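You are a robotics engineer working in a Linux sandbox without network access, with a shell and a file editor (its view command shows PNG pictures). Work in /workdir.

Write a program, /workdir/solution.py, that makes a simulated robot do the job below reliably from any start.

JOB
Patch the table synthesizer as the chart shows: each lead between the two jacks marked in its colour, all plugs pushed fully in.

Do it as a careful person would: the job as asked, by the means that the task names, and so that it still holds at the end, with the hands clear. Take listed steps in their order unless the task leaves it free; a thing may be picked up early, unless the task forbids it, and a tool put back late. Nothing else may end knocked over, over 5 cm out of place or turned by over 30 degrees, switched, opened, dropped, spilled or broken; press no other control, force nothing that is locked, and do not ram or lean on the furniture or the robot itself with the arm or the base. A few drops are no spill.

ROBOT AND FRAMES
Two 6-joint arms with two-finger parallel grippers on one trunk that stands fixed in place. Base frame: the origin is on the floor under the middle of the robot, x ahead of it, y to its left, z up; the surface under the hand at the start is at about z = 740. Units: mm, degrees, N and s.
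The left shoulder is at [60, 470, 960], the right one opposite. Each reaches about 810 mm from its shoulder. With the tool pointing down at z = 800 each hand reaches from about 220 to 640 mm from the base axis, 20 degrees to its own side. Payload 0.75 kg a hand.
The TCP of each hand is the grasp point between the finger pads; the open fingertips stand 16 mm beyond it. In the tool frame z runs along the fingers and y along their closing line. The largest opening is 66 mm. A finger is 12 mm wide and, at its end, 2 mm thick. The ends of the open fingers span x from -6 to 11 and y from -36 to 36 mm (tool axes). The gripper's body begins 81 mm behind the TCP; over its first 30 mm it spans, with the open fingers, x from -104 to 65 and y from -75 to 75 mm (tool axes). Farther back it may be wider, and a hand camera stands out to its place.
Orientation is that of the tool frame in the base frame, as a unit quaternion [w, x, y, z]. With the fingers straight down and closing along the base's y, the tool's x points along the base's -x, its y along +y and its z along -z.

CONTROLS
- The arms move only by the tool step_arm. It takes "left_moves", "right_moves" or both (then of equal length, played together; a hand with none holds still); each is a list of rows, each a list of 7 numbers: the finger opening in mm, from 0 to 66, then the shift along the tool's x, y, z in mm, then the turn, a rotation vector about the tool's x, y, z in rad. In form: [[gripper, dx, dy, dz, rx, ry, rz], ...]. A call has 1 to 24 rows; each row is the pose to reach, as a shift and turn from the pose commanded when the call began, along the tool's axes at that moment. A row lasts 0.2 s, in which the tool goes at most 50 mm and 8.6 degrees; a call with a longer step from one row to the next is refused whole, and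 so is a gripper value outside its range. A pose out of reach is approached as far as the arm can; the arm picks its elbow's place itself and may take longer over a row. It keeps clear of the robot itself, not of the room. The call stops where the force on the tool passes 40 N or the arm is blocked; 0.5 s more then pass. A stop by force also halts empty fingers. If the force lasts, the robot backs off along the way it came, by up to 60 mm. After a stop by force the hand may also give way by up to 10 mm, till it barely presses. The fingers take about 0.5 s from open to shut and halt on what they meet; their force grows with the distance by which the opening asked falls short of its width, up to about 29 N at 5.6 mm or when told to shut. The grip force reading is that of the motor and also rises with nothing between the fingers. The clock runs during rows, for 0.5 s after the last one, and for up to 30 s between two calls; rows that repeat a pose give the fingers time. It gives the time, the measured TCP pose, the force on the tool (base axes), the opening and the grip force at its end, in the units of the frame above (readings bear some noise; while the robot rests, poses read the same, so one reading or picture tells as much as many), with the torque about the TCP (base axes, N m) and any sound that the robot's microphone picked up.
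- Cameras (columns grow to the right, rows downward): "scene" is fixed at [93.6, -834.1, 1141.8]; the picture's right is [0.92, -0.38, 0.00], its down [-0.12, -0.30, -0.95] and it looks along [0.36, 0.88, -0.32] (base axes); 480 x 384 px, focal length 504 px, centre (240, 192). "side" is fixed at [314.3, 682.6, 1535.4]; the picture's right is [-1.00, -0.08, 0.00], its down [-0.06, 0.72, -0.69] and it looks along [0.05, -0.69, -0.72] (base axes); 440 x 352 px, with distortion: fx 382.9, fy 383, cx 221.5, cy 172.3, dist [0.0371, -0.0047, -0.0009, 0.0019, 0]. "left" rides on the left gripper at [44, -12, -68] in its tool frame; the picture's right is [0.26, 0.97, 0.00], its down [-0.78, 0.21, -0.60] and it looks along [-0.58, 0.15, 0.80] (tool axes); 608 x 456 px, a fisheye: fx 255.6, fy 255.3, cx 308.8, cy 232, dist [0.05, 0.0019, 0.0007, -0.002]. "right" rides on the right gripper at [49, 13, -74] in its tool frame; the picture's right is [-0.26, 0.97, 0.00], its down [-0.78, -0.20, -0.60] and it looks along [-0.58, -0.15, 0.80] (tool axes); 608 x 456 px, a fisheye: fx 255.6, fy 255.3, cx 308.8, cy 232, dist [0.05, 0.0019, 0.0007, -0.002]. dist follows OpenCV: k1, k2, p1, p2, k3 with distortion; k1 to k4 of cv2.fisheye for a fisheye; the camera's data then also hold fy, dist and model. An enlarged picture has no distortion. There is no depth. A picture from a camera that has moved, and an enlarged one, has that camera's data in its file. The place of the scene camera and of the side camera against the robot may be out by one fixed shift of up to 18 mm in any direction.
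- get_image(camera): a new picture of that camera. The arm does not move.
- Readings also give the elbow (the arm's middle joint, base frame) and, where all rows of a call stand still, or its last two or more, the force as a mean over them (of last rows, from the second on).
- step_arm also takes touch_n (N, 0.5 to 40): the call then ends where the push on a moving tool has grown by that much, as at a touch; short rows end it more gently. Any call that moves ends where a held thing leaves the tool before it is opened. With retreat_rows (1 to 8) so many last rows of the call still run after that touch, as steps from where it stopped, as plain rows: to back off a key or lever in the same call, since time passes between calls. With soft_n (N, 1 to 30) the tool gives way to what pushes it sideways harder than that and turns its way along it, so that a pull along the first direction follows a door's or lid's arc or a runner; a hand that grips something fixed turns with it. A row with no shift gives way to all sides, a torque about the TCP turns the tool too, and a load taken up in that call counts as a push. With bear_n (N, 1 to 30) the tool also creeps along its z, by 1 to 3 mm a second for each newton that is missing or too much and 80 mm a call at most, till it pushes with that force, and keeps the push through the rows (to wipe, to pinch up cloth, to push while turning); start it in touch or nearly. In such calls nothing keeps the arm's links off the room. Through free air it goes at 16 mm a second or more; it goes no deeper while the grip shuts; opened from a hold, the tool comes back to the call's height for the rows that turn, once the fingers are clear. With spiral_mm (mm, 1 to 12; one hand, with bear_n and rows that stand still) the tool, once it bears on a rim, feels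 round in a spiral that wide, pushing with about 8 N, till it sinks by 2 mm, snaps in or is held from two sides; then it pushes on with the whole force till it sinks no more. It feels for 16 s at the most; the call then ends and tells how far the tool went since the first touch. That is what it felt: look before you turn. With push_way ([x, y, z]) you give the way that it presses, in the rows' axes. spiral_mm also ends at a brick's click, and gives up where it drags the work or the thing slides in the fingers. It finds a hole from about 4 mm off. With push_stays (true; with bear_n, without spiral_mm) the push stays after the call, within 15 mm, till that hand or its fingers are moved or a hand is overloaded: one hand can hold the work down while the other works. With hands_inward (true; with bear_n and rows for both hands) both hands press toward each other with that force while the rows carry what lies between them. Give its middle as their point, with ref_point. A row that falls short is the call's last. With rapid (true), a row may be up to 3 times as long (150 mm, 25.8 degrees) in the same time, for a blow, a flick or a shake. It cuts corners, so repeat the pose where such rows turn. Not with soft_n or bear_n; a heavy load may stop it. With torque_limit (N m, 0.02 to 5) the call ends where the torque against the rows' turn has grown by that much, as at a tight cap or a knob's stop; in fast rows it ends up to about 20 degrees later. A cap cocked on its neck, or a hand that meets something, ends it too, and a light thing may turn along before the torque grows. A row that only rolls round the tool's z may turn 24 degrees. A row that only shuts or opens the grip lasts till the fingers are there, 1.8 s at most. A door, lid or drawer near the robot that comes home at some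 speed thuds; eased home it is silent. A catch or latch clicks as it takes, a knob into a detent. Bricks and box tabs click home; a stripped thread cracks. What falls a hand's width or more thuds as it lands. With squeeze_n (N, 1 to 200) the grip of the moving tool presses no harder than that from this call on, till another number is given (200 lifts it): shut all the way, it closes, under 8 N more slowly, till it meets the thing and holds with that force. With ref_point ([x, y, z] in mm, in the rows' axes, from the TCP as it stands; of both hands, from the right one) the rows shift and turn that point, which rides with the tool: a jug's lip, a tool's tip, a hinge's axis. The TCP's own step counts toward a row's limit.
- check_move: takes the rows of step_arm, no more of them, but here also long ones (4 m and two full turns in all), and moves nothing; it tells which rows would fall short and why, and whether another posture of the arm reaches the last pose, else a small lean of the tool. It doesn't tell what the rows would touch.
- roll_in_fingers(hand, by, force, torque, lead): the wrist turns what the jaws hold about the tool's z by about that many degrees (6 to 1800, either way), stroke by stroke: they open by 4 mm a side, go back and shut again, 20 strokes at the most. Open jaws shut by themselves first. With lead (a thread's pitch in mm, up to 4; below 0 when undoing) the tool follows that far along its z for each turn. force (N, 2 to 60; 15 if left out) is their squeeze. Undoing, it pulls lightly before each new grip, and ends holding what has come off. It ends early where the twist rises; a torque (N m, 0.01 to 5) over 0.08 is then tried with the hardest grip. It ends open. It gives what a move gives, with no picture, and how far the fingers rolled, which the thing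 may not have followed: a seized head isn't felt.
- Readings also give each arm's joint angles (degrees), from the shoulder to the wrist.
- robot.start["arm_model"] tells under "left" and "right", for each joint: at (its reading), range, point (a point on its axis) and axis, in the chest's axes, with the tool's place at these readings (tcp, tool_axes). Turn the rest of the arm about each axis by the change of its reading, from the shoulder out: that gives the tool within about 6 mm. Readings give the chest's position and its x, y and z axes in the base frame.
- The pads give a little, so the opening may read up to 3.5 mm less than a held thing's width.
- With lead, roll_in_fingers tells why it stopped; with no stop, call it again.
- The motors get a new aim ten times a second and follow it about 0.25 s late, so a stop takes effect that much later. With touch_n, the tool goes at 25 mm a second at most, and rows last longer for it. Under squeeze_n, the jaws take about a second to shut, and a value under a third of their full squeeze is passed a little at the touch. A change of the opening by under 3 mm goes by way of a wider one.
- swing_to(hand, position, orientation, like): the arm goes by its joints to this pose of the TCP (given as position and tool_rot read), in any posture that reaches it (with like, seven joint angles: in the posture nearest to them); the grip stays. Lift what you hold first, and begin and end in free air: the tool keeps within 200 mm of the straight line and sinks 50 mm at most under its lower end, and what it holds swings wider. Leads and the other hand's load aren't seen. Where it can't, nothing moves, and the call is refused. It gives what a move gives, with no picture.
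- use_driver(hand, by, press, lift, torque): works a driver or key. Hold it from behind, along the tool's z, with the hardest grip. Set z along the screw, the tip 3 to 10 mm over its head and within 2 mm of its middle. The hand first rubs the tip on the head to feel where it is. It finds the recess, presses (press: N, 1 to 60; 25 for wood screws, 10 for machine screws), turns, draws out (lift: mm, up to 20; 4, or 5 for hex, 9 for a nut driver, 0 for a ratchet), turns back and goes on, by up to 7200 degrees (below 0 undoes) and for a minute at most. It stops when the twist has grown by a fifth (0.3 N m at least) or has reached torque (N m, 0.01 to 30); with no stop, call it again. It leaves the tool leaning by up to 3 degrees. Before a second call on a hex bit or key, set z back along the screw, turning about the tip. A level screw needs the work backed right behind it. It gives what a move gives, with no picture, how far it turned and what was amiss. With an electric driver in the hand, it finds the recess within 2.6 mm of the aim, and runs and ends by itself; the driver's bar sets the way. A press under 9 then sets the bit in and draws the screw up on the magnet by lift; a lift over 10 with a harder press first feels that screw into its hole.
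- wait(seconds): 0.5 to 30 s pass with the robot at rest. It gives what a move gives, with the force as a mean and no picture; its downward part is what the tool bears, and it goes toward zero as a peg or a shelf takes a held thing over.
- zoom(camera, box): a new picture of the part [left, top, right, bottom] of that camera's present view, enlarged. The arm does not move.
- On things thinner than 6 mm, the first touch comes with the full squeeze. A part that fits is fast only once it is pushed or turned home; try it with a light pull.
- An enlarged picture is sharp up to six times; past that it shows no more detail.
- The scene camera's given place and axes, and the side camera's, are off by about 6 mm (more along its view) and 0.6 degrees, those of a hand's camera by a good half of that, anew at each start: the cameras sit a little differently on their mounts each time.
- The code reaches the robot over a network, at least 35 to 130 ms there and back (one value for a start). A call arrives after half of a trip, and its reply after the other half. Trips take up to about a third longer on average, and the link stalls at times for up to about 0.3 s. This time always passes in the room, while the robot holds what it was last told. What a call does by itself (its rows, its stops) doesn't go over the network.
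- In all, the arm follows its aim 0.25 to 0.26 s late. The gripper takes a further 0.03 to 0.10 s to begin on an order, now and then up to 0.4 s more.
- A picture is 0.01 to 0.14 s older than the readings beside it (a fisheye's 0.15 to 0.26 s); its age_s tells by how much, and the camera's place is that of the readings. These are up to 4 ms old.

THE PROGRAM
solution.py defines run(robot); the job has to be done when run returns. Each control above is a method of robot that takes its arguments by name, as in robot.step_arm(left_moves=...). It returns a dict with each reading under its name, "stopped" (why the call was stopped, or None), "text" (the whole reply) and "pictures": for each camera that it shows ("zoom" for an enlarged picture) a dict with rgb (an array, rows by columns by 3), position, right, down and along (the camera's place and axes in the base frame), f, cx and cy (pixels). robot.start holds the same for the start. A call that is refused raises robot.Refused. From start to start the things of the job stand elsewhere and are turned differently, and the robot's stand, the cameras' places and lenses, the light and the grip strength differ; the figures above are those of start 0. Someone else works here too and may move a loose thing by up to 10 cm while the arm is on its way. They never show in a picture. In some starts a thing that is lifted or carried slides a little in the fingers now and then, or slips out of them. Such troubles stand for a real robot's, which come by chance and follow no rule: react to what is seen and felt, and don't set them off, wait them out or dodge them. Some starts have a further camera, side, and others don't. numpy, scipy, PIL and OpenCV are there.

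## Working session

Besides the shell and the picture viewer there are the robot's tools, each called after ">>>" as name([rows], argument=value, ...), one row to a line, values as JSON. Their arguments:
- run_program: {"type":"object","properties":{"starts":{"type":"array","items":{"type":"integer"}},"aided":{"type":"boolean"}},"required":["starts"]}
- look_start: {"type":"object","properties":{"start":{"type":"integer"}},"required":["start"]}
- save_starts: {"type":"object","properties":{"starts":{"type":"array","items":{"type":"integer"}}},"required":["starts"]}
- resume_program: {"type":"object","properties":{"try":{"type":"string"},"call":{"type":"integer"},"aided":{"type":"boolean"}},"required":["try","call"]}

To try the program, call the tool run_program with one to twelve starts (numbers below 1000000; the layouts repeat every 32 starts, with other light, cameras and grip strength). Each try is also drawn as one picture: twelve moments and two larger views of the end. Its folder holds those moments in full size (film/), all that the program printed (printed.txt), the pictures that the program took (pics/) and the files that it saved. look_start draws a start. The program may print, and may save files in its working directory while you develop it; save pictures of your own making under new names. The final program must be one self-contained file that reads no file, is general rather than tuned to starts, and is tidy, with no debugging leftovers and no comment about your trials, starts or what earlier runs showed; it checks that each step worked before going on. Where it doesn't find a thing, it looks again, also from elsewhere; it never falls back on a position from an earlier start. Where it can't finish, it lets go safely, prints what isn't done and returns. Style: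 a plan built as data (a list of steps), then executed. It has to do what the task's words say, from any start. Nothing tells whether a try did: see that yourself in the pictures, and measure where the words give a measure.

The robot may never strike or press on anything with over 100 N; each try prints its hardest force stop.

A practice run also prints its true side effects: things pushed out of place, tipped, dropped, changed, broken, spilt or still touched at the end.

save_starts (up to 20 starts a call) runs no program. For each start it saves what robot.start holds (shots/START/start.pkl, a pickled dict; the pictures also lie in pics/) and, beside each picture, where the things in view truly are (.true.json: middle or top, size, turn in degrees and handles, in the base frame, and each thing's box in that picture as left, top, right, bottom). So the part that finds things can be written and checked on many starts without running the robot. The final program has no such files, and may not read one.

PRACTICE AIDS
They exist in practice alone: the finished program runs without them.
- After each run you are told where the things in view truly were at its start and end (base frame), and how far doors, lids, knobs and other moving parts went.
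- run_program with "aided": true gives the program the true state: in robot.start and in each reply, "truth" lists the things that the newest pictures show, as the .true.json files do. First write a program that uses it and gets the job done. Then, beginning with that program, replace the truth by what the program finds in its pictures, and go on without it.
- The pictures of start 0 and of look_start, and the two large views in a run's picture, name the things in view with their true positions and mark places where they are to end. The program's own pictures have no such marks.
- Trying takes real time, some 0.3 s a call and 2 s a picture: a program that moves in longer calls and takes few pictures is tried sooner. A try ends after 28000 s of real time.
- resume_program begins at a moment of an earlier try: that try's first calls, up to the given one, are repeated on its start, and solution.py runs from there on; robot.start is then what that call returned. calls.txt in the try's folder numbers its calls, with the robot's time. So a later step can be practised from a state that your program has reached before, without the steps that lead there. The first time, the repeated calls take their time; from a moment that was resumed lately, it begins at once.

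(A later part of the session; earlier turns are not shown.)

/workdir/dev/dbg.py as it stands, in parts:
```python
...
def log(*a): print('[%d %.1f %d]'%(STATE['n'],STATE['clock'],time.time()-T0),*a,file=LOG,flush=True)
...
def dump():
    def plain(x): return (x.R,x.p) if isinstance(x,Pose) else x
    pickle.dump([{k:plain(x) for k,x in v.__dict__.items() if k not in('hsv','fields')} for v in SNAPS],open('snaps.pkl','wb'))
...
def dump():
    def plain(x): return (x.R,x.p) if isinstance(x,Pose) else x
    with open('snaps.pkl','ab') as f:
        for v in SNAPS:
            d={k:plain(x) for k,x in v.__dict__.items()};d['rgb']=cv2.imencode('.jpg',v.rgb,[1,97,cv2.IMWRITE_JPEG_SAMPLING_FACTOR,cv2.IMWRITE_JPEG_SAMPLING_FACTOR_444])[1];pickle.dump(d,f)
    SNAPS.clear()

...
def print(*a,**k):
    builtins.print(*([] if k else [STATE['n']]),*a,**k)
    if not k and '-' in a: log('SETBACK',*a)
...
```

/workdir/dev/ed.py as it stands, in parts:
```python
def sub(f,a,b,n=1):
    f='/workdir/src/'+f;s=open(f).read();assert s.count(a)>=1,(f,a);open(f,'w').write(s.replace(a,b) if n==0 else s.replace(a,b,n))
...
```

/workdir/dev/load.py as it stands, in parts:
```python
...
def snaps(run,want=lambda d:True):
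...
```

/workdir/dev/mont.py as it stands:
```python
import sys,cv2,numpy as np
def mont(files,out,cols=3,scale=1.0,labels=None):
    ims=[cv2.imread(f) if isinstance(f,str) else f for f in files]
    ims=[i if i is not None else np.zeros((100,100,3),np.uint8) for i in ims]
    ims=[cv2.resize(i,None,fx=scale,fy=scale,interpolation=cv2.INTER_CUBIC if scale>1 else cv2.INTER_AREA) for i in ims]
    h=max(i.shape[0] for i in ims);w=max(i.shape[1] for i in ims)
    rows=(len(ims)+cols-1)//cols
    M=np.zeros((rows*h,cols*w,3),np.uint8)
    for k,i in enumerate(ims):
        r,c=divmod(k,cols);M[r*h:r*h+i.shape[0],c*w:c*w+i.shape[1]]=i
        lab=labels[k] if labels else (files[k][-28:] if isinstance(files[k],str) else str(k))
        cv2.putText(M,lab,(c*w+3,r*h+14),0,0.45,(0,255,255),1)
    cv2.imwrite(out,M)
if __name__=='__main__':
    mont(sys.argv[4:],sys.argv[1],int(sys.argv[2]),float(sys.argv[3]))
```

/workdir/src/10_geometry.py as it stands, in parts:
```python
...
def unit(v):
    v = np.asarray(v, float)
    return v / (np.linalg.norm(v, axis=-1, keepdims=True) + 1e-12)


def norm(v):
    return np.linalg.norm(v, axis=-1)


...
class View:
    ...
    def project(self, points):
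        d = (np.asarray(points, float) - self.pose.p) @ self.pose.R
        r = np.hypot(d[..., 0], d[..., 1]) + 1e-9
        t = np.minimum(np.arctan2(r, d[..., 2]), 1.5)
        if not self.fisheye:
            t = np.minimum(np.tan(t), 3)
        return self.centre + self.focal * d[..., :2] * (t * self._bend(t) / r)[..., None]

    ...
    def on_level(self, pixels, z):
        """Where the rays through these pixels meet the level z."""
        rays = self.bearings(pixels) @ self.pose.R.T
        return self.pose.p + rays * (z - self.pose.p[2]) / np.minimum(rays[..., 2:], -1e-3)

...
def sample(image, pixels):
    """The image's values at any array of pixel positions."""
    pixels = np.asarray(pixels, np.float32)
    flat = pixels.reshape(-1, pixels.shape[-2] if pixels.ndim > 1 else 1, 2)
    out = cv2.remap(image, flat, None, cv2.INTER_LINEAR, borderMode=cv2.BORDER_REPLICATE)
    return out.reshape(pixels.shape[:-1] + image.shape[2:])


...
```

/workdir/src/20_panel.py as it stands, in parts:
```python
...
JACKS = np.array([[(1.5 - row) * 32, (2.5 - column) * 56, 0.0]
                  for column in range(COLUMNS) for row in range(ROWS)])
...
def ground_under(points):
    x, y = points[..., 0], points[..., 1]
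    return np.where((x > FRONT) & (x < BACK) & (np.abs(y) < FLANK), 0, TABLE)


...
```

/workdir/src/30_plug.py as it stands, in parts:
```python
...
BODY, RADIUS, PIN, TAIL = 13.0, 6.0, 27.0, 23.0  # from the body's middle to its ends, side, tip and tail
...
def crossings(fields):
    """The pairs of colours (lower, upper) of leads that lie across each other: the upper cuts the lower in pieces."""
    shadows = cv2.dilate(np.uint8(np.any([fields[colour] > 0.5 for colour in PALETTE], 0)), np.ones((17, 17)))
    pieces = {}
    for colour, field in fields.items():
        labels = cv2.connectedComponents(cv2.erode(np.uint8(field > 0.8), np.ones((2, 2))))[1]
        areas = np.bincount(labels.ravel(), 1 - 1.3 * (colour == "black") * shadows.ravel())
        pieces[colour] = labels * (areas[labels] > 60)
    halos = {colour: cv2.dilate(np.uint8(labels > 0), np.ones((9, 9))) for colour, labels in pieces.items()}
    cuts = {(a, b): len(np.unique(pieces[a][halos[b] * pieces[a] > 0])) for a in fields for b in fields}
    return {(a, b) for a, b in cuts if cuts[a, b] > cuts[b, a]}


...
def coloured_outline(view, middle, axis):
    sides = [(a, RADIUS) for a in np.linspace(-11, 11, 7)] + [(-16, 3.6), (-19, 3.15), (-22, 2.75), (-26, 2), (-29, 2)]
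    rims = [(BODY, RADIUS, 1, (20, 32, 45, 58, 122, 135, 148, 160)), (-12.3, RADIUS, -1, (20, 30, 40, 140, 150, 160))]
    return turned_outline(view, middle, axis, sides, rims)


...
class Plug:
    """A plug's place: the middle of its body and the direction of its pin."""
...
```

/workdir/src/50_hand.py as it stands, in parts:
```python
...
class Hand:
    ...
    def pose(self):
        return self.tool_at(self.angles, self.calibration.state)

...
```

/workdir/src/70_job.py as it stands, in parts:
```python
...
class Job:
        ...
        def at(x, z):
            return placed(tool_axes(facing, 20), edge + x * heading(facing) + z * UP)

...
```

```bash
cd /workdir/dev; ls; cat t_bk3.py; cat t_bk4.py; cat load.py; cat t_cross.py
```

```text
an1.py
cal.pkl
cal1.py
cal2.py
cal3.py
cl.py
dbg.py
e1.py
e2.py
e3.py
e4.py
e_common.py
ed.py
f1.py
f2.py
f3.py
f4.py
fing.pkl
fing.py
fing2.py
fld.py
geo0.py
kfit.py
kin0.py
lagfit.py
lagfit2.py
lagfit3.py
lagfit4.py
lg.sh
lib0.py
load.py
mk.sh
mont.py
parse.py
r1.py
show.py
st_seat.py
sum.sh
t2.py
t3.py
t4.py
t5.py
t6.py
t7.py
t_bias.py
t_bk2.py
t_bk3.py
t_bk4.py
t_black.py
t_chart0.py
t_chart1.py
t_chart2.py
t_chart3.py
t_cross.py
t_cross0.py
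t_edge.py
t_find.py
t_insp.py
t_insp2.py
t_lay.py
t_mock.py
t_ord.py
t_p.py
t_reg.py
t_replay.py
t_replay2.py
t_tips.py
t_wide.py
wat.py
from load import *
from t_black import hid
import itertools
out=pickle.load(open('/tmp/bk.pkl','rb'));res=[]
for run,g in itertools.groupby(out,lambda o:o['run']):
    g=[o for o in g if not o['near']];V={v.n:v for v in snaps(run,lambda d:d['n'] in {o['n'] for o in g})}
    for o in g:
        v=V[o['n']];f=colour_fields(v,hid(v),['black'])['black'];p=Plug(o['m'],o['a'])
        e=plug_by_edges(v,np.ones_like(f),[p]) or p
        o['e']=e.support;o['em']=e.middle;o['ea']=e.axis
        o['ins']=np.nan_to_num(sample(f,v.project(e.at(np.linspace(-10,10,60))+scatter(np.zeros(3),2.5,60))),nan=.5).mean()
        im=np.ascontiguousarray(v.rgb[...,::-1])
        for q in fine_outline(v,e.middle,e.axis)[::2,0]: cv2.circle(im,tuple(int(round(x)) for x in q),2,(0,255,0),-1)
        c=v.project(e.middle);s=32*v.focal[0]/norm(e.middle-v.pose.p)
        o['im']=cv2.resize(cv2.getRectSubPix(im,(int(2*s),)*2,tuple(map(float,c))),(110,110),interpolation=cv2.INTER_AREA);res.append(o)
pickle.dump(res,open('/tmp/bk3.pkl','wb'))
from load import *
res=pickle.load(open('/tmp/bk3.pkl','rb'))
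res=sorted([o for o in res if o['ins']>.5],key=lambda o:-(o['e']+.5*o['s']));print(len(res))
ims=[]
for o in res[:143]:
    im=o['im'].copy();cv2.putText(im,'%d %d'%(100*o['e'],100*o['s']),(2,12),0,.45,(0,255,255),1);ims.append(im)
cv2.imwrite('/workdir/view/a.png',np.vstack([np.hstack(ims[i:i+13]) for i in range(0,len(ims)-12,13)]))
import glob,sys,pickle,json,time,os
sys.path.insert(0,'/workdir/dev')
from mont import mont
for _f in sorted(glob.glob('/workdir/src/[0-8]*.py')): exec(compile(open(_f).read(),_f,'exec'))
np.set_printoptions(precision=2,suppress=True,linewidth=200)
def snaps(run,want=lambda d:True):
    out=[];ds=[]
    with open(glob.glob(f'/workdir/runs/{run}')[0]+'/snaps.pkl','rb') as f:
        while True:
            try: d=pickle.load(f)
            except EOFError: break
            ds+=d if isinstance(d,list) else [d]
    for d in ds:
        if not want(d): continue
        v=View.__new__(View);v.__dict__={k:Pose(*x) if k in('pose','told','tool','mount') else x for k,x in d.items()};out.append(v)
        if v.rgb.ndim<3: v.rgb=cv2.imdecode(v.rgb,1)
    return out
from load import *
from t_black import hid
P=dict(red=(0,8),yellow=(1,12),pink=(3,5),green=(6,9),blue=(11,16),purple=(7,17),black=(19,20),orange=(15,21));O=list(P)
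ims=[];labs=[];done=set()
for run in sorted(glob.glob('../runs/01[568]_*')+glob.glob('../runs/02*')):
    run=run.split('/')[-1];X=set();L=int(run.split('start')[1])%32
    if L in done: continue
    done.add(L)
    for v in snaps(run,lambda d:d['by']=='survey' or '015' in run and d['by']=='experiment' and not d['fisheye']):
        x=crossings(colour_fields(v,hid(v),darkness=.7))
        if any(O.index(a)<O.index(b) for a,b in x-X): ims.append(np.ascontiguousarray(v.rgb[...,::-1]));labs.append('%d %s'%(L,x))
        X|=x
    print(L,[('!' if O.index(a)<O.index(b) else '')+a+'<'+b for a,b in X],end='; ')
mont(ims,'/workdir/view/a.png',3,.75,labs)
```

```bash
cd /workdir; ls runs; cat dev/t_bk2.py; cat dev/sum.sh; cat dev/lg.sh
```

```text
002_start1
004_start2
005_start14
006_start14
007_start0
007_start16
007_start30
007_start31
007_start4
007_start9
008_start0
008_start12
008_start4
008_start9
009_start14
009_start19
009_start2
009_start29
010_start14
010_start19
010_start2
010_start29
011_start14
011_start2
011_start29
012_start14
012_start2
012_start29
012_start31
013_start14
014_start14
014_start19
014_start2
014_start29
015_start34
015_start37
015_start40
015_start41
015_start42
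015_start43
015_start46
015_start47
015_start48
015_start49
015_start52
015_start53
016_start14
016_start19
016_start2
016_start29
017_start14
018_start38
018_start45
018_start56
018_start66
020_start70
020_start75
020_start88
020_start98
021_start130
021_start18
021_start22
021_start23
021_start25
021_start26
021_start3
021_start7
from load import *
from t_black import hid
import re
src=open('/workdir/src/30_plug.py').read().replace('supports[index] > 0.4','supports[index] > 0.3');exec(src)
out=[]
for run in sorted(glob.glob('../runs/01[68]_*')+glob.glob('../runs/02*')):
    log=open(run+'/log.txt').read();run=run.split('/')[-1]
    sights={int(m[1]) for m in re.finditer(r'^\[(\d+) .*<< sight ',log,re.M)}
    for v in snaps(run,lambda d:d['tag']=='black' and d['by'] in('close_up','plugs_near')):
        f=colour_fields(v,hid(v),['black'])['black']
        ok=lambda p:-230<p[0]<320 and abs(p[1])<520 and norm(np.cross(np.r_[KNOBS+7*UP,[JACKS[20]+7*UP,JACKS[20]+20*UP]]-p,unit(p-v.pose.p))).min()>8
        for p in find_plugs(v,f,ok):
            out.append(dict(run=run,n=v.n,near=v.n in sights,m=p.middle,a=p.axis,s=p.support))
pickle.dump(out,open('/tmp/bk.pkl','wb'));print(len(out),sum(o['near'] for o in out))
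#!/bin/sh
# sum.sh run from to : compact story
W=200 sh lg.sh $1 ${2:-0} ${3:-9999} '<< search|>> seat|>> hand_over|>> pull_out|>> turn_plug|>> hang|SETBACK|<< ease_in|<< seat|>> find_panel' | sed 's/<< search \[\([a-z]*\)\] -> /@\1 /; s/ th[-0-9]* s\(0\...\|1.00\))\]$/ \1/; s/Plug(//; s/>> seat \[\(.\), .*th\([-0-9]*\).*), \([0-9]*\), [a-z]*\]/seat\3\1 th\2/; s/>> hand_over.*/RELAY/; s/>> pull_out \[\(.\), \([0-9]*\).*/pull\2\1/; s/[0-9]* >> turn_plug.*/turn/; s/[0-9]* >> hang.*/hang/; s/[0-9]* << ease_in.*-> \(.\).*/\1/; s/[0-9]* << seat.*/OK/; s/>> find_panel.*/FINDPANEL/; s/\([0-9][0-9]\)\.[0-9]*/\1/g' | tr '\n' ' ' | sed 's/ \([0-9]* @\)/\n\1/g'; echo
#!/bin/sh
# lg.sh run from to [grep]
awk -v a=$2 -v b=$3 '{n=substr($1,2)+0; if(n>=a&&n<=b||substr($1,1,1)!="[")print}' /workdir/runs/$1/log.txt | sed 's/ lag \[[^]]*\]//; s/  */ /g; s/\[ /[/g; s/ \]/]/g; s/np.float64//; s/ cpu .*//; s/^\[\([0-9]*\) [^]]*\]/\1/' | grep -Ev "TEXT stops so far: [0-9]*(, the hardest at [0-9]* N)?$" | grep -E "${4:-.}" | cut -c1-${W:-170}
```

```bash
cd /workdir/dev; cat > t_bk5.py <<'EOF'
from load import *
import itertools
res=pickle.load(open('/tmp/bk3.pkl','rb'))
def mottle(v,p):
    side=unit(np.cross(p.axis,p.middle-v.pose.p))
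    pts=p.at(np.linspace(-10,10,21))[:,None]+np.linspace(-4.5,4.5,10)[:,None]*side
    g=sample(cv2.GaussianBlur(np.float32(v.rgb).mean(2),(0,0),1),v.project(pts))
    out=sample(np.float32(v.rgb).mean(2),v.project(p.at(np.linspace(-10,10,21))[:,None]+np.array([-9,9])[:,None]*side))
    return g.std(0).mean()/max(np.median(out)-np.median(g),1), g.std()/max(np.median(out)-np.median(g),1), np.median(g)/np.median(out)
for run,g in itertools.groupby(res,lambda o:o['run']):
    g=list(g);V={v.n:v for v in snaps(run,lambda d:d['n'] in {o['n'] for o in g})}
    for o in g:
        v=V[o['n']];p=Plug(o['m'],o['a']);o['mot']=mottle(v,p)
        ends=v.on_level(v.project(p.at(np.array([-BODY,BODY]))),0)
        o['jack']=norm(ends[:,None]-JACKS).max(0).min();o['flat']=v.on_level(v.project(p.middle[None]),0)[0]
        im=np.ascontiguousarray(v.rgb[...,::-1])
        for q in coloured_outline(v,p.middle,p.axis)[:,0]: cv2.circle(im,tuple(int(round(x)) for x in q),2,(0,255,0),-1)
        c=v.project(p.middle);s=32*v.focal[0]/norm(p.middle-v.pose.p)
        o['im']=cv2.resize(cv2.getRectSubPix(im,(int(2*s),)*2,tuple(map(float,c))),(110,110),interpolation=cv2.INTER_AREA)
pickle.dump(res,open('/tmp/bk5.pkl','wb'))
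print(len(res))
EOF
python3 t_bk5.py; cat > t_bk6.py <<'EOF'
from load import *
res=pickle.load(open('/tmp/bk5.pkl','rb'))
res=sorted([o for o in res if o['s']>.38],key=lambda o:-o['s']);print(len(res))
ims=[]
for o in res[:168]:
    im=o['im'].copy();cv2.putText(im,'%d j%d'%(100*o['s'],min(o['jack'],99)),(2,12),0,.45,(0,255,255),1);cv2.putText(im,'%d %d %d'%tuple(min(100*x,99) for x in o['mot']),(2,105),0,.45,(0,0,255),1);ims.append(im)
while len(ims)%14: ims.append(0*im)
cv2.imwrite('/workdir/view/a.png',np.vstack([np.hstack(ims[i:i+14]) for i in range(0,len(ims),14)]))
EOF
python3 t_bk6.py
```

```text
403
248
```

View /workdir/view/a.png

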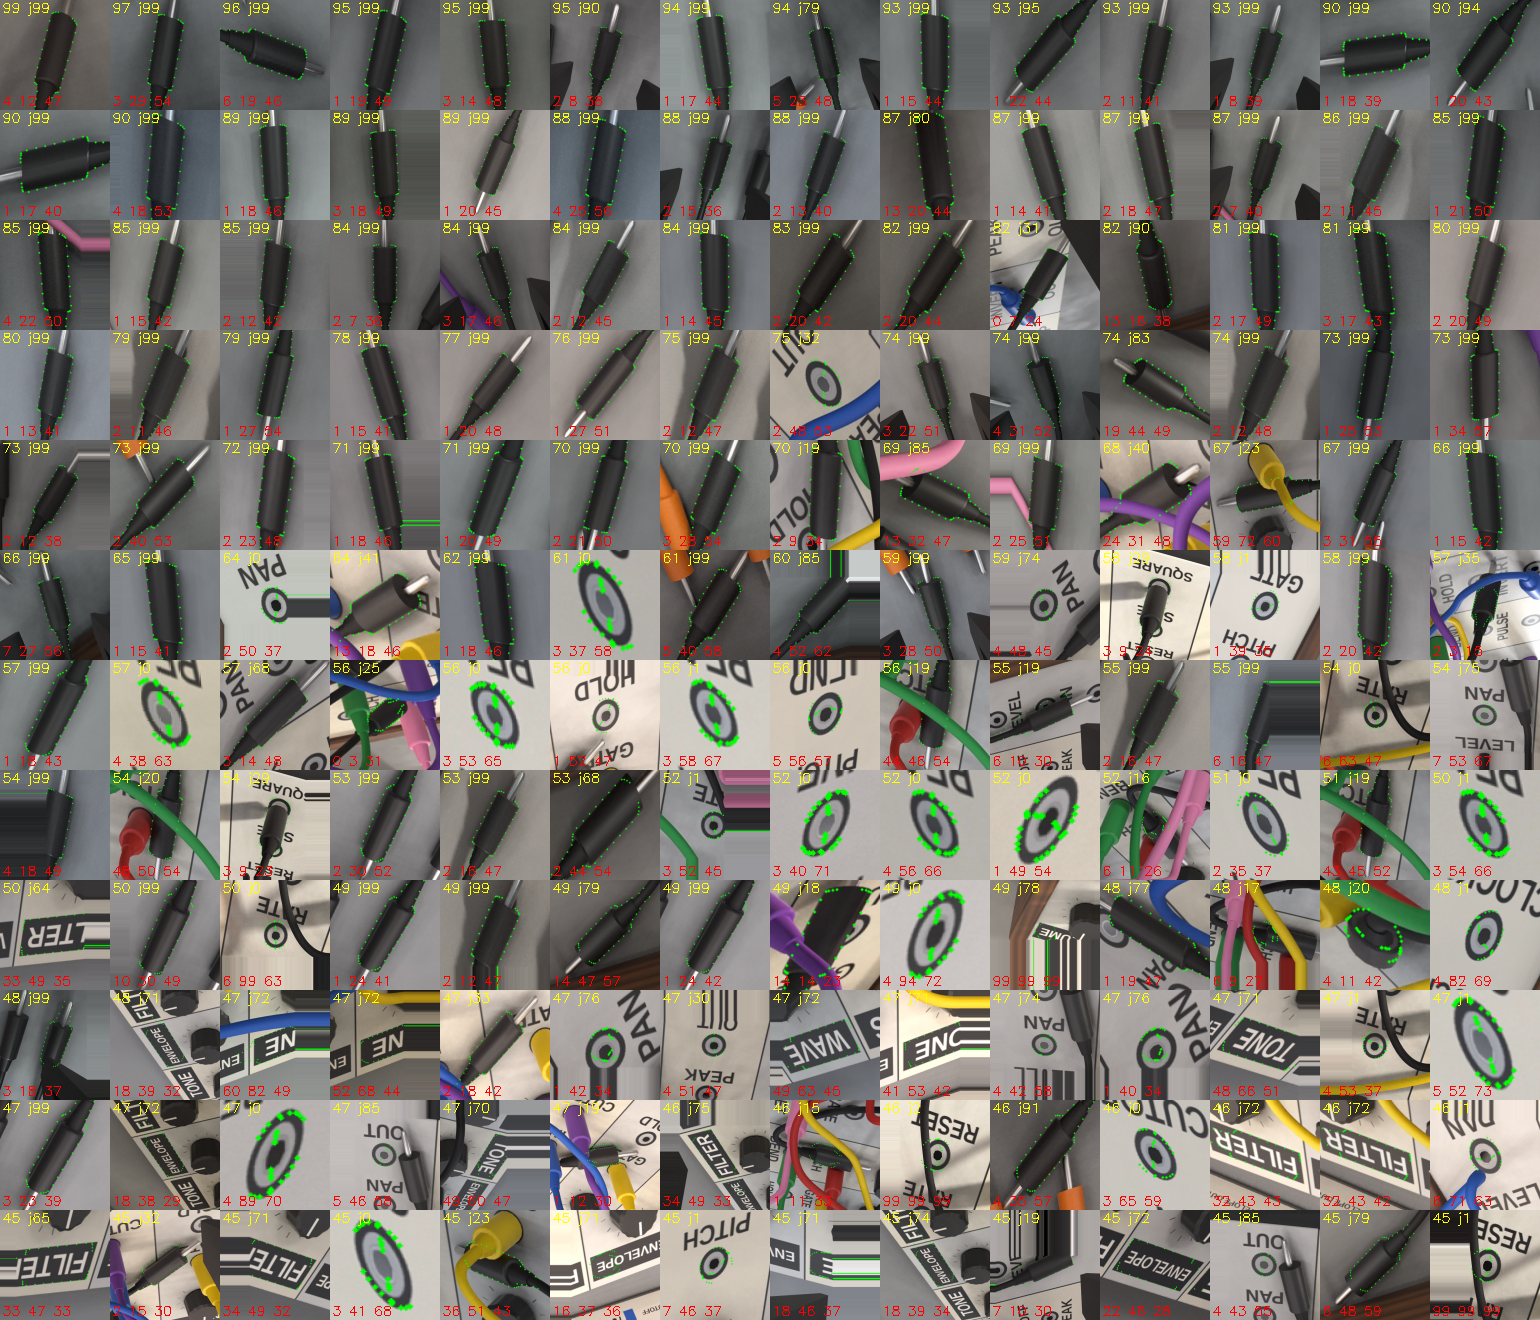

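```bash
cd /workdir/dev; cat > t_bk7.py <<'EOF'
from load import *
import itertools
res=pickle.load(open('/tmp/bk5.pkl','rb'))
for run,g in itertools.groupby(res,lambda o:o['run']):
    g=list(g);V={v.n:v for v in snaps(run,lambda d:d['n'] in {o['n'] for o in g})}
    for o in g: o['end']=abs(o['a']@unit(o['m']-V[o['n']].pose.p))
print('rings',np.sort([o['end'] for o in res if o['jack']<8 and o['s']>.38]).round(2))
print('labels',np.array([o['flat'][0] for o in res if o['mot'][0]>.15 and 60<o['jack']<80 and o['s']>.38]).round())
res=sorted([o for o in res if .33<o['s']<.6 and o['end']<.95 and not (ground_under(o['flat'])==0 and o['flat'][0]>100)],key=lambda o:-o['s']);print(len(res))
ims=[]
for o in res[:126]:
    im=o['im'].copy();cv2.putText(im,'%d j%d'%(100*o['s'],min(o['jack'],99)),(2,12),0,.45,(0,255,255),1);cv2.putText(im,'%d %d'%tuple(o['m'][:2]),(2,105),0,.45,(0,0,255),1);ims.append(im)
while len(ims)%14: ims.append(0*im)
cv2.imwrite('/workdir/view/a.png',np.vstack([np.hstack(ims[i:i+14]) for i in range(0,len(ims),14)]))
EOF
python3 t_bk7.py
```

```text
rings [0.99 0.99 0.99 1.   1.   1.   1.   1.   1.   1.   1.   1.   1.   1.   1.   1.   1.   1.   1.   1.   1.   1.   1.   1.   1.   1.   1.   1.   1.   1.   1.   1.   1.   1.  ]
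labels [117. 117. 117. 117. 117. 117. 117. 117. 117. 118. 118. 118. 117. 117. 120. 120. 117. 117. 118. -17. 118. 118. 117. 117. 116. 116. 116. 118. 118. 118. 118. 118. 122. 117. 117. 116. 116. 116. 116.
 116. 116. 116. 116. 117. 117. 116. 117. 116. 116. 116. 116. 107. 107. 103. 116. 117. 117.]
100
```

View /workdir/view/a.png

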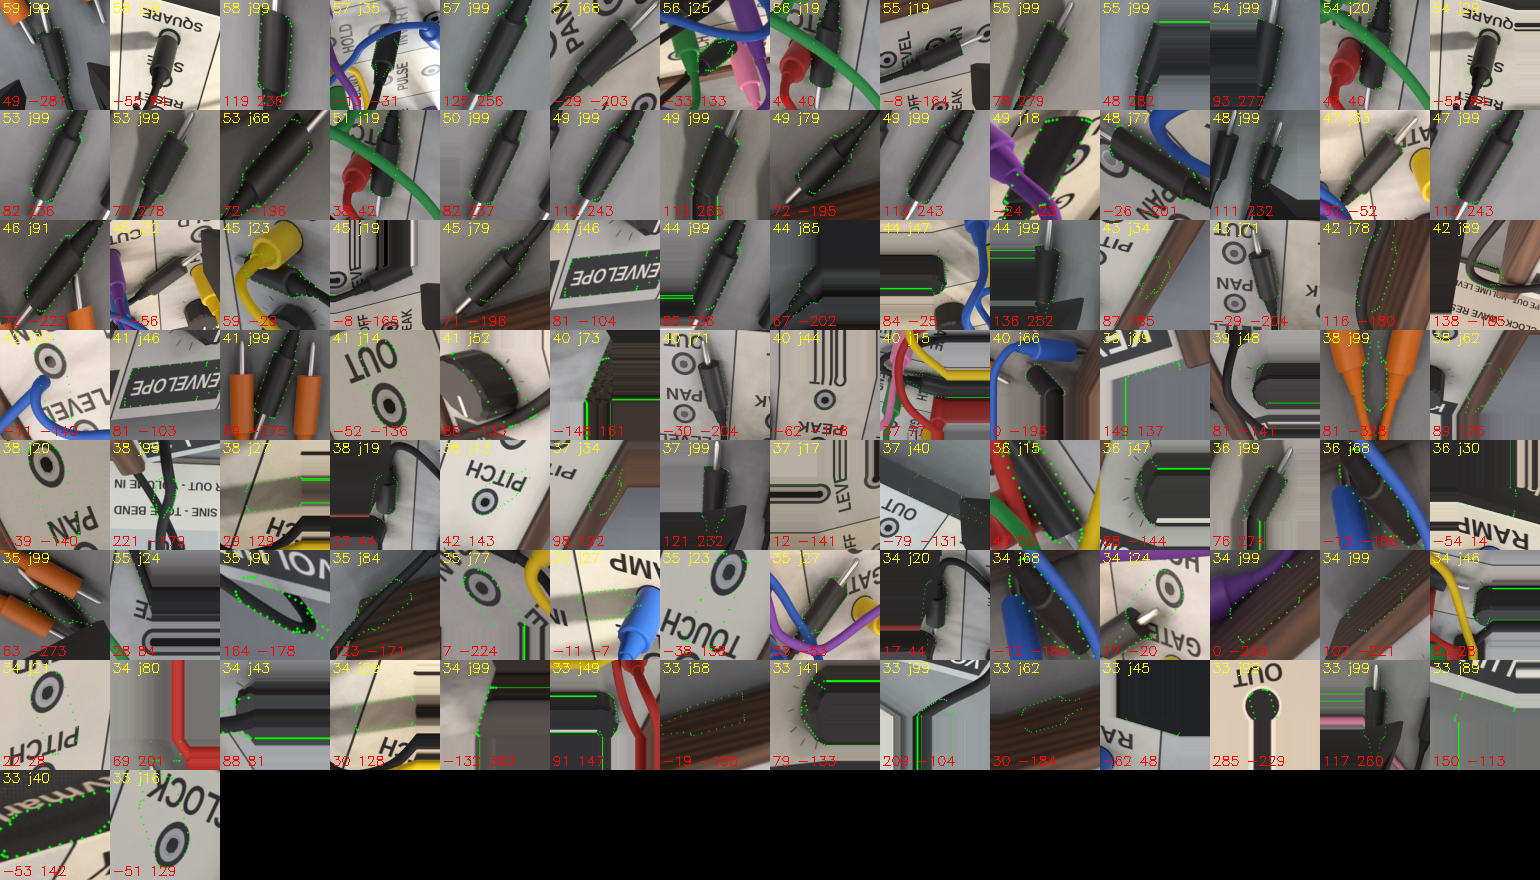

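```bash
cd /workdir/dev; python3 t_cross.py; cat ed.py; cat t_black.py | head -20
```

```text
2 ['!red<orange']; 5 ['!red<green']; 8 ['black<yellow']; 9 ['!red<orange', '!yellow<blue', 'black<pink', 'orange<black']; 10 ['!red<green']; 11 ['blue<yellow']; 14 []; 15 ['black<pink']; 16 ['!purple<orange', 'orange<red']; 17 []; 20 []; 21 []; 19 []; 29 []; 6 ['orange<red']; 13 ['black<pink']; 24 []; 18 []; 22 ['black<yellow']; 23 []; 25 []; 26 []; 3 []; 7 []; def sub(f,a,b,n=1):
    f='/workdir/src/'+f;s=open(f).read();assert s.count(a)>=1,(f,a);open(f,'w').write(s.replace(a,b) if n==0 else s.replace(a,b,n))
def between(f,a,b,new):
    f='/workdir/src/'+f;s=open(f).read();i=s.index(a);j=s.index(b,i) if b else len(s);open(f,'w').write(s[:i]+new+s[j:])
from load import *
def sq(p): return np.ones((int(p)//2*2+3,)*2)
def black(view,hidden,mode):
    hue,saturation,value=np.moveaxis(balanced_hsv(view.rgb),-1,0)
    chroma,scale=saturation*value,view.focal[0]/(view.pose.p[2]-TABLE)
    backdrop=np.where(hidden|(chroma>0.2),np.median(value[~hidden]),value)
    backdrop=cv2.morphologyEx(backdrop,cv2.MORPH_OPEN,sq(4*scale))
    backdrop=cv2.morphologyEx(backdrop,cv2.MORPH_CLOSE,sq(32*scale))
    grey=np.clip((0.05+0.25*value-chroma)/0.03,0,1)
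    if mode==0:
        field=np.clip((0.62-value/(backdrop+1e-3))/0.17,0,1)*grey
        field=cv2.morphologyEx(cv2.morphologyEx(field,cv2.MORPH_OPEN,sq(scale)),cv2.MORPH_CLOSE,sq(4*scale))
    else:
        lo,a,w,op=mode
        dark=np.maximum(1-value/(backdrop+1e-3),0)*grey*~hidden
        if op: dark=cv2.morphologyEx(dark,cv2.MORPH_OPEN,np.ones((int(scale)//2*2+op,)*2))
        dark=cv2.morphologyEx(dark,cv2.MORPH_CLOSE,sq(4*scale))
        top=np.clip(cv2.dilate(cv2.blur(dark,sq(4*scale).shape),sq(14*scale)),lo,0.7)
        field=np.clip((dark/top-a)/w,0,1)
    return np.where(hidden,np.float32('nan'),field.astype(np.float32))
```

View /workdir/view/a.png

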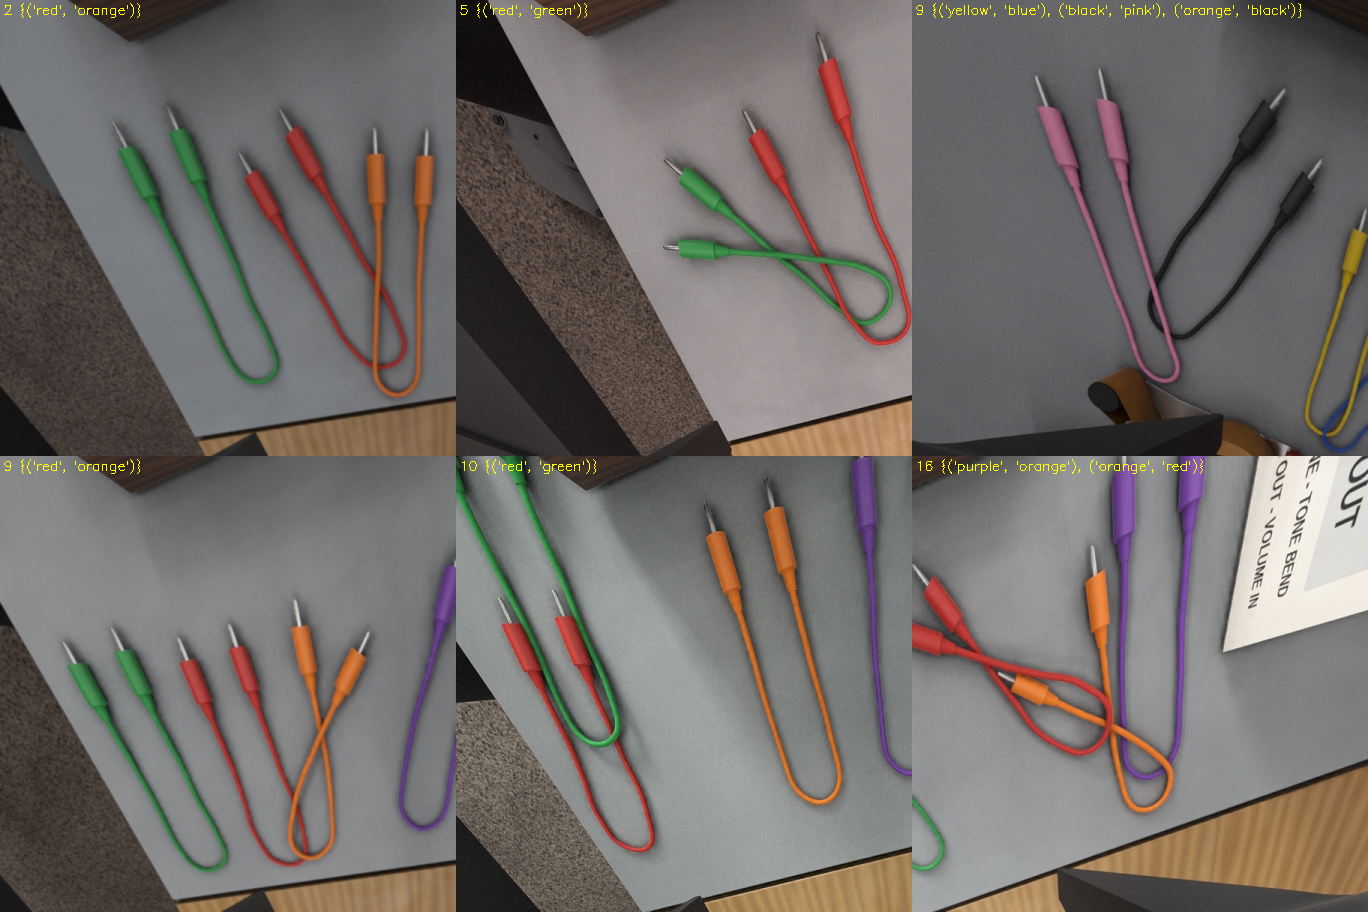

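```bash
cd /workdir; cp -r src old/src7; cd dev; cat > /tmp/e.py <<'EOF'
from ed import *
sub('30_plug.py','''"""The pairs of colours (lower, upper) of leads that lie across each other: the upper cuts the lower in pieces."""''',
'''"""The pairs of colours (lower, upper) where one lead lies across another's plugs, and so cuts it in pieces."""''')
sub('30_plug.py','''    cuts = {(a, b): len(np.unique(pieces[a][halos[b] * pieces[a] > 0])) for a in fields for b in fields}
    return {(a, b) for a, b in cuts if cuts[a, b] > cuts[b, a]}
''','''    ends = {colour: cv2.dilate(cv2.erode(np.uint8(labels > 0), np.ones((11, 11))), np.ones((99, 99))) * labels
            for colour, labels in pieces.items()}
    cuts = {(a, b): len(np.unique(pieces[a][halos[b] * pieces[a] > 0])) for a in fields for b in fields}
    return {(a, b) for a, b in cuts if cuts[a, b] > cuts[b, a] and np.any(ends[a] * halos[b])}
''')
EOF
PYTHONPATH=. python3 /tmp/e.py; python3 t_cross.py; echo; cat > st_short.py <<'EOF'
import glob,re,numpy as np,collections
for run in sorted(glob.glob('../runs/018_*')+glob.glob('../runs/02*')):
    ctx='';out=[]
    for l in open(run+'/log.txt'):
        m=re.match(r'\[(\d+) \S+ \S+\] >> (\w+)',l)
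        if m: ctx=m[2]
        m=re.match(r'\[(\d+) \S+ \S+\] (.) move \[(.*?)\] err \[(.*?)\].* F \[(.*?)\] gap (\S+)',l)
        if m and 'push' not in l:
            e=np.array(m[4].split(),float);F=np.array(m[5].split(','),float)
            if np.linalg.norm(e)>7: out.append('%s:%s e%.0f F%.0f g%.0f'%(m[1],ctx,np.linalg.norm(e),np.linalg.norm(F),float(m[6])))
    print(run[8:],len(out),'; '.join(out[:22]))
EOF
python3 st_short.py
```

```text
2 []; 5 []; 8 []; 9 ['orange<black']; 10 ['!red<green']; 11 []; 14 []; 15 []; 16 ['orange<red']; 17 []; 20 []; 21 []; 19 []; 29 []; 6 ['orange<red']; 13 []; 24 []; 18 []; 22 []; 23 []; 25 []; 26 []; 3 []; 7 []; 
018_start38 29 157:pick e32 F34 g11; 159:seat e130 F8 g11; 161:recover e39 F22 g11; 162:recover e214 F3 g0; 165:recover e9 F2 g21; 167:recover e9 F11 g21; 178:pick e30 F29 g11; 180:seat e103 F8 g0; 345:search e9 F3 g66; 510:seat e8 F10 g11; 560:seat e42 F3 g11; 562:recover e39 F30 g11; 563:recover e322 F6 g11; 597:pick e32 F21 g11; 599:seat e39 F6 g7; 605:recover e7 F11 g21; 709:seat e9 F17 g11; 712:seat e12 F7 g11; 743:hang_out e254 F6 g11; 745:recover e37 F21 g12; 746:recover e160 F1 g0; 749:recover e9 F4 g21
018_start45 1 82:turn_plug e8 F3 g11
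018_start56 14 306:seat e9 F10 g11; 309:seat e13 F11 g11; 319:seat e7 F8 g11; 326:seat e8 F9 g11; 330:recover e11 F3 g11; 463:seat e7 F13 g11; 466:seat e7 F10 g11; 629:recover e7 F3 g20; 660:seat e12 F10 g11; 667:seat e7 F7 g10; 712:seat e8 F11 g11; 715:seat e10 F7 g11; 732:seat e7 F9 g11; 736:recover e8 F3 g11
018_start66 15 66:recover e9 F7 g21; 83:search e7 F7 g66; 87:pick e8 F2 g32; 234:pull_out e8 F6 g21; 418:hang_out e101 F5 g11; 420:recover e39 F25 g10; 421:recover e213 F1 g0; 439:pick e8 F1 g32; 448:pick e33 F31 g10; 450:hang_out e102 F3 g10; 452:recover e35 F23 g10; 453:recover e267 F10 g1; 456:recover e117 F5 g26; 457:recover e10 F3 g21; 502:inspect e9 F4 g66
020_start70 17 550:turn_plug e12 F12 g10; 582:pull_out e9 F5 g11; 584:hang_out e82 F3 g11; 588:recover e21 F11 g11; 589:recover e212 F4 g11; 592:recover e10 F2 g21; 645:inspect e9 F8 g66; 705:turn_plug e7 F5 g10; 801:pick e7 F10 g32; 803:pick e18 F25 g23; 810:recover e93 F4 g21; 813:search e11 F4 g66; 820:search e9 F3 g66; 842:recover e15 F9 g12; 843:recover e149 F4 g12; 846:recover e90 F7 g21; 1017:inspect e7 F8 g66
020_start75 23 81:search e8 F7 g66; 97:turn_plug e9 F9 g11; 191:recover e17 F3 g21; 192:recover e8 F2 g21; 343:search e11 F5 g66; 380:search e7 F4 g20; 440:pull_out e9 F4 g21; 498:search e13 F6 g66; 518:turn_plug e11 F2 g10; 585:hang_out e69 F2 g11; 590:recover e25 F15 g11; 638:search e8 F7 g66; 644:pick e8 F5 g66; 649:pick e8 F7 g23; 728:search e15 F6 g66; 763:search e7 F8 g66; 797:search e7 F4 g66; 869:recover e17 F10 g10; 870:recover e158 F1 g10; 873:recover e95 F11 g22; 883:search e7 F3 g66; 958:search e11 F7 g66
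020_start88 10 306:search e7 F4 g21; 483:pull_out e8 F5 g11; 485:hang_out e73 F4 g11; 494:recover e28 F17 g11; 495:recover e247 F5 g11; 498:recover e7 F3 g21; 536:pick e7 F3 g11; 539:turn_plug e11 F5 g11; 540:turn_plug e9 F3 g11; 745:inspect e9 F7 g66
020_start98 0 
021_start130 14 715:search e8 F4 g20; 816:turn_plug e12 F2 g0; 966:pick e10 F5 g21; 971:pick e8 F9 g10; 989:hang_out e26 F16 g10; 990:hang_out e195 F4 g10; 995:recover e14 F18 g10; 996:recover e49 F23 g10; 1000:recover e10 F7 g22; 1002:recover e8 F10 g22; 1003:search e8 F1 g66; 1083:pick e26 F36 g31; 1085:pick e30 F3 g32; 1110:find_panel e28 F26 g11
021_start18 3 283:search e7 F5 g66; 484:search e10 F5 g66; 653:search e17 F8 g66
021_start22 2 458:search e8 F5 g66; 501:hang_out e9 F3 g10
021_start23 1 601:turn_plug e8 F2 g11
021_start25 1 260:search e7 F4 g66
021_start26 0 
021_start3 0 
021_start7 2 270:search e7 F4 g66; 439:search e7 F6 g66
```

```bash
cd /workdir/dev; W=200 sh lg.sh 021_start18 645 656; W=200 sh lg.sh 021_start130 975 1003
```

```text
645 r move [18.9 -135.5 23.3] err [0.4 0.7 -1.1] [-0.2 0.1 -0.] F [0.4, -0.1, 2.7] gap 10.8 21.4 strain 0.0 {'pace': 3, 'push': array([-0., -0., -2.])}
646 r move [18.8 -135.7 23.] err [0.2 0.4 0.7] [-0. 0.1 -0.2] F [4.4, 2.7, 2.5] gap 10.8 21.0 strain 0.0 {'pace': 3, 'push': array([-0.48, -0.81, -2.74])}
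647 r move [18.4 -136.6 20.9] err [-0.2 -0.5 -1.1] [-0. 0.2 -0.2] F [1.0, 1.3, 4.9] gap 10.9 21.0 strain 0.0 {'pace': 3, 'push': array([-0.23, -0.63, -3.75])}
647 << ease_in [r, Plug([5.1 -0.2 6.5] [0.71 -0.01 0.7] th45 s0.59), 54, [16. -140. 0.]] -> True
648 TEXT heard: snap
648 r move [18.3 -136.5 11.6] err [-0.2 -0.4 0.3] [0.2 0.5 -0.5] F [-1.4, -0.4, 12.2] gap 10.8 20.4 strain 0.0 {'pace': 3, 'push': array([0, 0, -10])}
649 r move [18.4 -136.3 12.] err [0.1 0.2 0.3] [0.1 0.1 -0.2] F [-0.2, -1.1, -1.4] gap 10.8 21.3 strain 0.0 {'push': array([0., 0., 0.])}
650 r move [18.9 -135.9 12.3] err [0. 0. 0.] [0. 0. 0.] F [0.9, 0.5, -0.8] gap 20.9 0.1 strain 0.0 {'opening': 21}
651 r move [-19.7 -187.4 104.9] err [-1.1 0.7 -0.4] [-0.1 -0.1 -0.1] F [-0.2, -0.5, -2.6] gap 20.9 0.1 strain 0.0 {'pace': 25}
651 << seat [r, Plug([5. -0.1 6.4] [0.71 -0.01 0.7] th45 s0.64), 21, orange] -> None
651 << plug_in [orange] -> None
652 >> plug_in [orange]
652 >> search [orange]
653 r move [35.4 -227.5 156.9] err [0.5 -0.9 17.2] [0.4 -1.4 -0.5] F [-6.8, -2.5, -2.3] gap 65.9 0.1 strain 0.0 {'rest': 1, 'opening': 66}
655 << close_up [r, [40.45 -233.47 -49.5], orange] -> [[Plug([42.9 -230.8 -37.9] [-0.43 -0.66 -0.62] th-146 s0.95)], ,]
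655 << grasp [l, Plug([42.9 -230.8 -37.9] [-0.43 -0.66 -0.62] th-146 s0.95)] -> [inf, None]
655 << grasp [r, Plug([42.9 -230.8 -37.9] [-0.43 -0.66 -0.62] th-146 s0.95)] -> [2.8, Pose([46. -227. -29.] z[0. 0. -1.])]
655 << search [orange] -> [r, Plug([42.9 -230.8 -37.9] [-0.43 -0.66 -0.62] th-146 s0.95)]
655 >> pick [r, Plug([42.9 -230.8 -37.9] [-0.43 -0.66 -0.62] th-146 s0.95), orange]
655 << grasp [r, Plug([42.9 -230.8 -37.9] [-0.43 -0.66 -0.62] th-146 s0.95)] -> [2.8, Pose([46. -227. -29.] z[0. 0. -1.])]
656 r move [46. -229.4 -7.2] err [1.9 -0.4 1.2] [0. -0.2 0.1] F [1.0, 0.7, 1.8] gap 32.1 0.0 strain 0.0 {'rest': 1, 'opening': 32}
975 r move [-83. -0.6 12.2] err [-0.1 -0.6 0.2] [0. -0.2 0.2] F [-0.2, 0.0, 3.1] gap 11.3 7.0 strain 0.0 {'squeeze_n': 4, 'rest': 1}
976 r move [-77.4 3.1 -21.3] err [-1.9 3. 0.7] [0.1 0.1 -0.1] F [-8.5, -6.5, 3.9] gap 11.2 6.1 strain 0.0 {'pace': 6, 'push': array([0., 0., 0.])}
977 r move [-84.4 1.1 -19.8] err [2.6 1.1 0.2] [0. 0.1 -0.1] F [2.9, 6.7, -1.9] gap 10.3 32.9 strain 0.0 {'squeeze_n': 200, 'pace': 6}
978 r move [-89.2 1.2 46.3] err [1.7 1.2 -3.7] [0.2 -0.2 -0.3] F [1.0, -0.5, -2.6] gap 10.3 32.8 strain 0.0 
978 << turn_plug [r, None] -> None
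979 << held_plug [r, Plug([5.7 0. 7.9] [0.64 0. 0.77] th40 s0.00)] -> Plug([15.3 -0.1 14.4] [0.81 -0.02 0.59] th54 s0.47)
979 >> turn_plug [r, None]
979 << ledge [r, None] -> [[-71. 0. 0.], 0]
980 r move [-85. 0.3 97.8] err [-0.9 0.4 -2.2] [-0.4 0.4 0.2] F [0.0, 0.5, 1.0] gap 10.3 32.7 strain 0.0 {'rest': 1, 'pace': 32}
981 r bearings True [-0. -0.3 -0.6] [-0.05 0.03 0.01] (0.5, 1.5) panel [447.6 2.5 795.6] 5.03
982 r move [-84.9 -0. 34.6] err [-0.8 0. -0.4] [-0.2 0.1 -0.1] F [0.3, 1.8, 1.0] gap 10.3 33.3 strain 0.0 {'pace': 32}
983 r move [-82.7 -0.8 10.4] err [0.3 -0.8 -1.6] [-0.1 0.2 -0.3] F [0.8, 1.8, 1.6] gap 11.2 6.0 strain 0.0 {'squeeze_n': 4, 'rest': 1}
984 r move [-77.6 1.1 -22.] err [-2.1 1.2 0.] [-0.2 -0.2 0.] F [-4.1, -4.3, 2.7] gap 11.0 5.2 strain 0.0 {'pace': 6, 'push': array([0., 0., 0.])}
985 r move [-87.3 0.3 -20.] err [-0.3 0.4 -0.] [-0.2 -0.2 -0.1] F [4.0, 6.3, -1.5] gap 10.1 33.0 strain 0.0 {'squeeze_n': 200, 'pace': 6}
986 r move [-92.3 -1.5 49.1] err [-1.3 -1.5 -0.9] [-0.1 -0.3 -0.1] F [-0.1, 0.0, -2.9] gap 10.1 33.4 strain 0.0 
986 << turn_plug [r, None] -> None
987 << held_plug [r, Plug([5.7 0. 7.9] [0.64 0. 0.77] th40 s0.00)] -> Plug([14.8 0. 14.6] [0.82 -0.01 0.58] th55 s0.52)
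987 >> hang_out [r, 70.0, -240.0]
988 r move [-92.4 -2.9 118.9] err [-0.1 -1.5 -1.] [0.2 0.3 -0.3] F [2.4, 5.2, -1.4] gap 10.1 32.6 strain 0.0 {'pace': 30}
989 r move [-111.5 1.1 244.5] err [-0.2 2.9 -25.4] [-2. 1.4 0.2] F [4.8, 7.9, -13.6] gap 10.3 33.5 strain 0.0 {'pace': 30}
990 TEXT stops so far: 1 | stopped in row 5 (right hand): the arm was blocked; the commanded pose is now the measured one
990 r move [-108.4 -65.5 184.9] err [3.7 176. -84.6] [-8.2 6.2 1.2] F [0.3, -0.1, -3.9] gap 10.3 33.2 strain 0.0 {'pace': 30}
990 SETBACK patch black - the lead could not be lifted
991 >> recover [black]
992 r move [-107.7 -62. 191.8] err [0.7 3.4 0.9] [0.5 -0.2 0.1] F [1.1, 4.1, -7.3] gap 10.3 33.2 strain 0.0 {'pace': 3, 'push': array([0., 0., 2.]), 'squeeze_n': 200}
993 r move [-108.3 -60.7 196.4] err [0.1 4.6 -1.3] [0.3 -0.1 0.5] F [2.6, 7.9, -7.3] gap 10.3 33.5 strain 0.0 {'pace': 3, 'push': array([0., 0., 2.]), 'squeeze_n': 200}
994 r move [-108.3 -59.8 199.5] err [0.2 5.6 -2.9] [0.3 -0. 0.5] F [2.9, 6.7, -9.8] gap 10.3 33.2 strain 0.0 {'pace': 3, 'push': array([0., 0., 2.]), 'squeeze_n': 200}
995 r move [-109.8 -60.5 211.3] err [-1.3 5.1 -13.5] [-0.8 0.7 0.6] F [5.0, 10.6, -13.5] gap 10.3 33.1 strain 0.0 {'pace': 15}
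995 << draw_up [r] -> None
996 r move [-20.6 -195.5 118.1] err [-20.4 44.3 -1.9] [2. 1.3 4.7] F [-11.9, 18.5, -6.5] gap 10.3 33.2 strain 0.0 {'pace': 32}
997 TEXT stops so far: 2, the hardest at 40 N | stopped in row 11 (right hand): the force on the tool passed its limit at 40 N (the readings are from after the stop); the commanded pose is now the mea
997 r move [1.8 -204.8 6.2] err [1.2 34.6 36.7] [3.1 -2.9 3.] F [-1.6, 7.8, 3.8] gap 10.8 33.7 strain 0.0 {'pace': 15, 'push': array([0., 0., 0.])}
998 r move [-0.8 -199.7 6.6] err [-2.6 5. 0.5] [0.3 0.1 0.] F [-0.9, 4.9, -0.4] gap 10.6 33.1 strain 0.0 {'push': array([0., 0., 0.])}
999 r move [-0. -200.3 7.2] err [0. 0. 0.] [0. 0. 0.] F [-2.2, 3.8, 0.5] gap 21.2 1.6 strain 0.0 {'opening': 21}
1000 r move [-25.7 -198.4 120.4] err [-5.5 7.6 -4.3] [0.5 0.6 0.1] F [-2.3, 5.1, -4.4] gap 21.8 3.1 strain 0.0 {'pace': 25}
1001 r move [-26.6 -197.4 120.7] err [-0.9 1. 0.3] [0.3 0.1 -0.2] F [-0.6, 5.2, -2.1] gap 21.4 2.9 strain 0.0 
1002 r move [-29.1 -193.4 145.3] err [-3.3 4.9 -4.7] [0.3 0.7 0.2] F [-6.0, 5.6, -4.8] gap 22.0 4.1 strain 0.0 
1002 << recover [black] -> None
1002 >> plug_in [black]
1002 >> search [black]
1003 r move [38.3 -297.4 145.] err [2. -7.6 2.4] [-0.1 -0.2 -0.8] F [0.7, 0.6, 0.7] gap 66.1 0.0 strain 0.0 {'rest': 1, 'opening': 66}
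```

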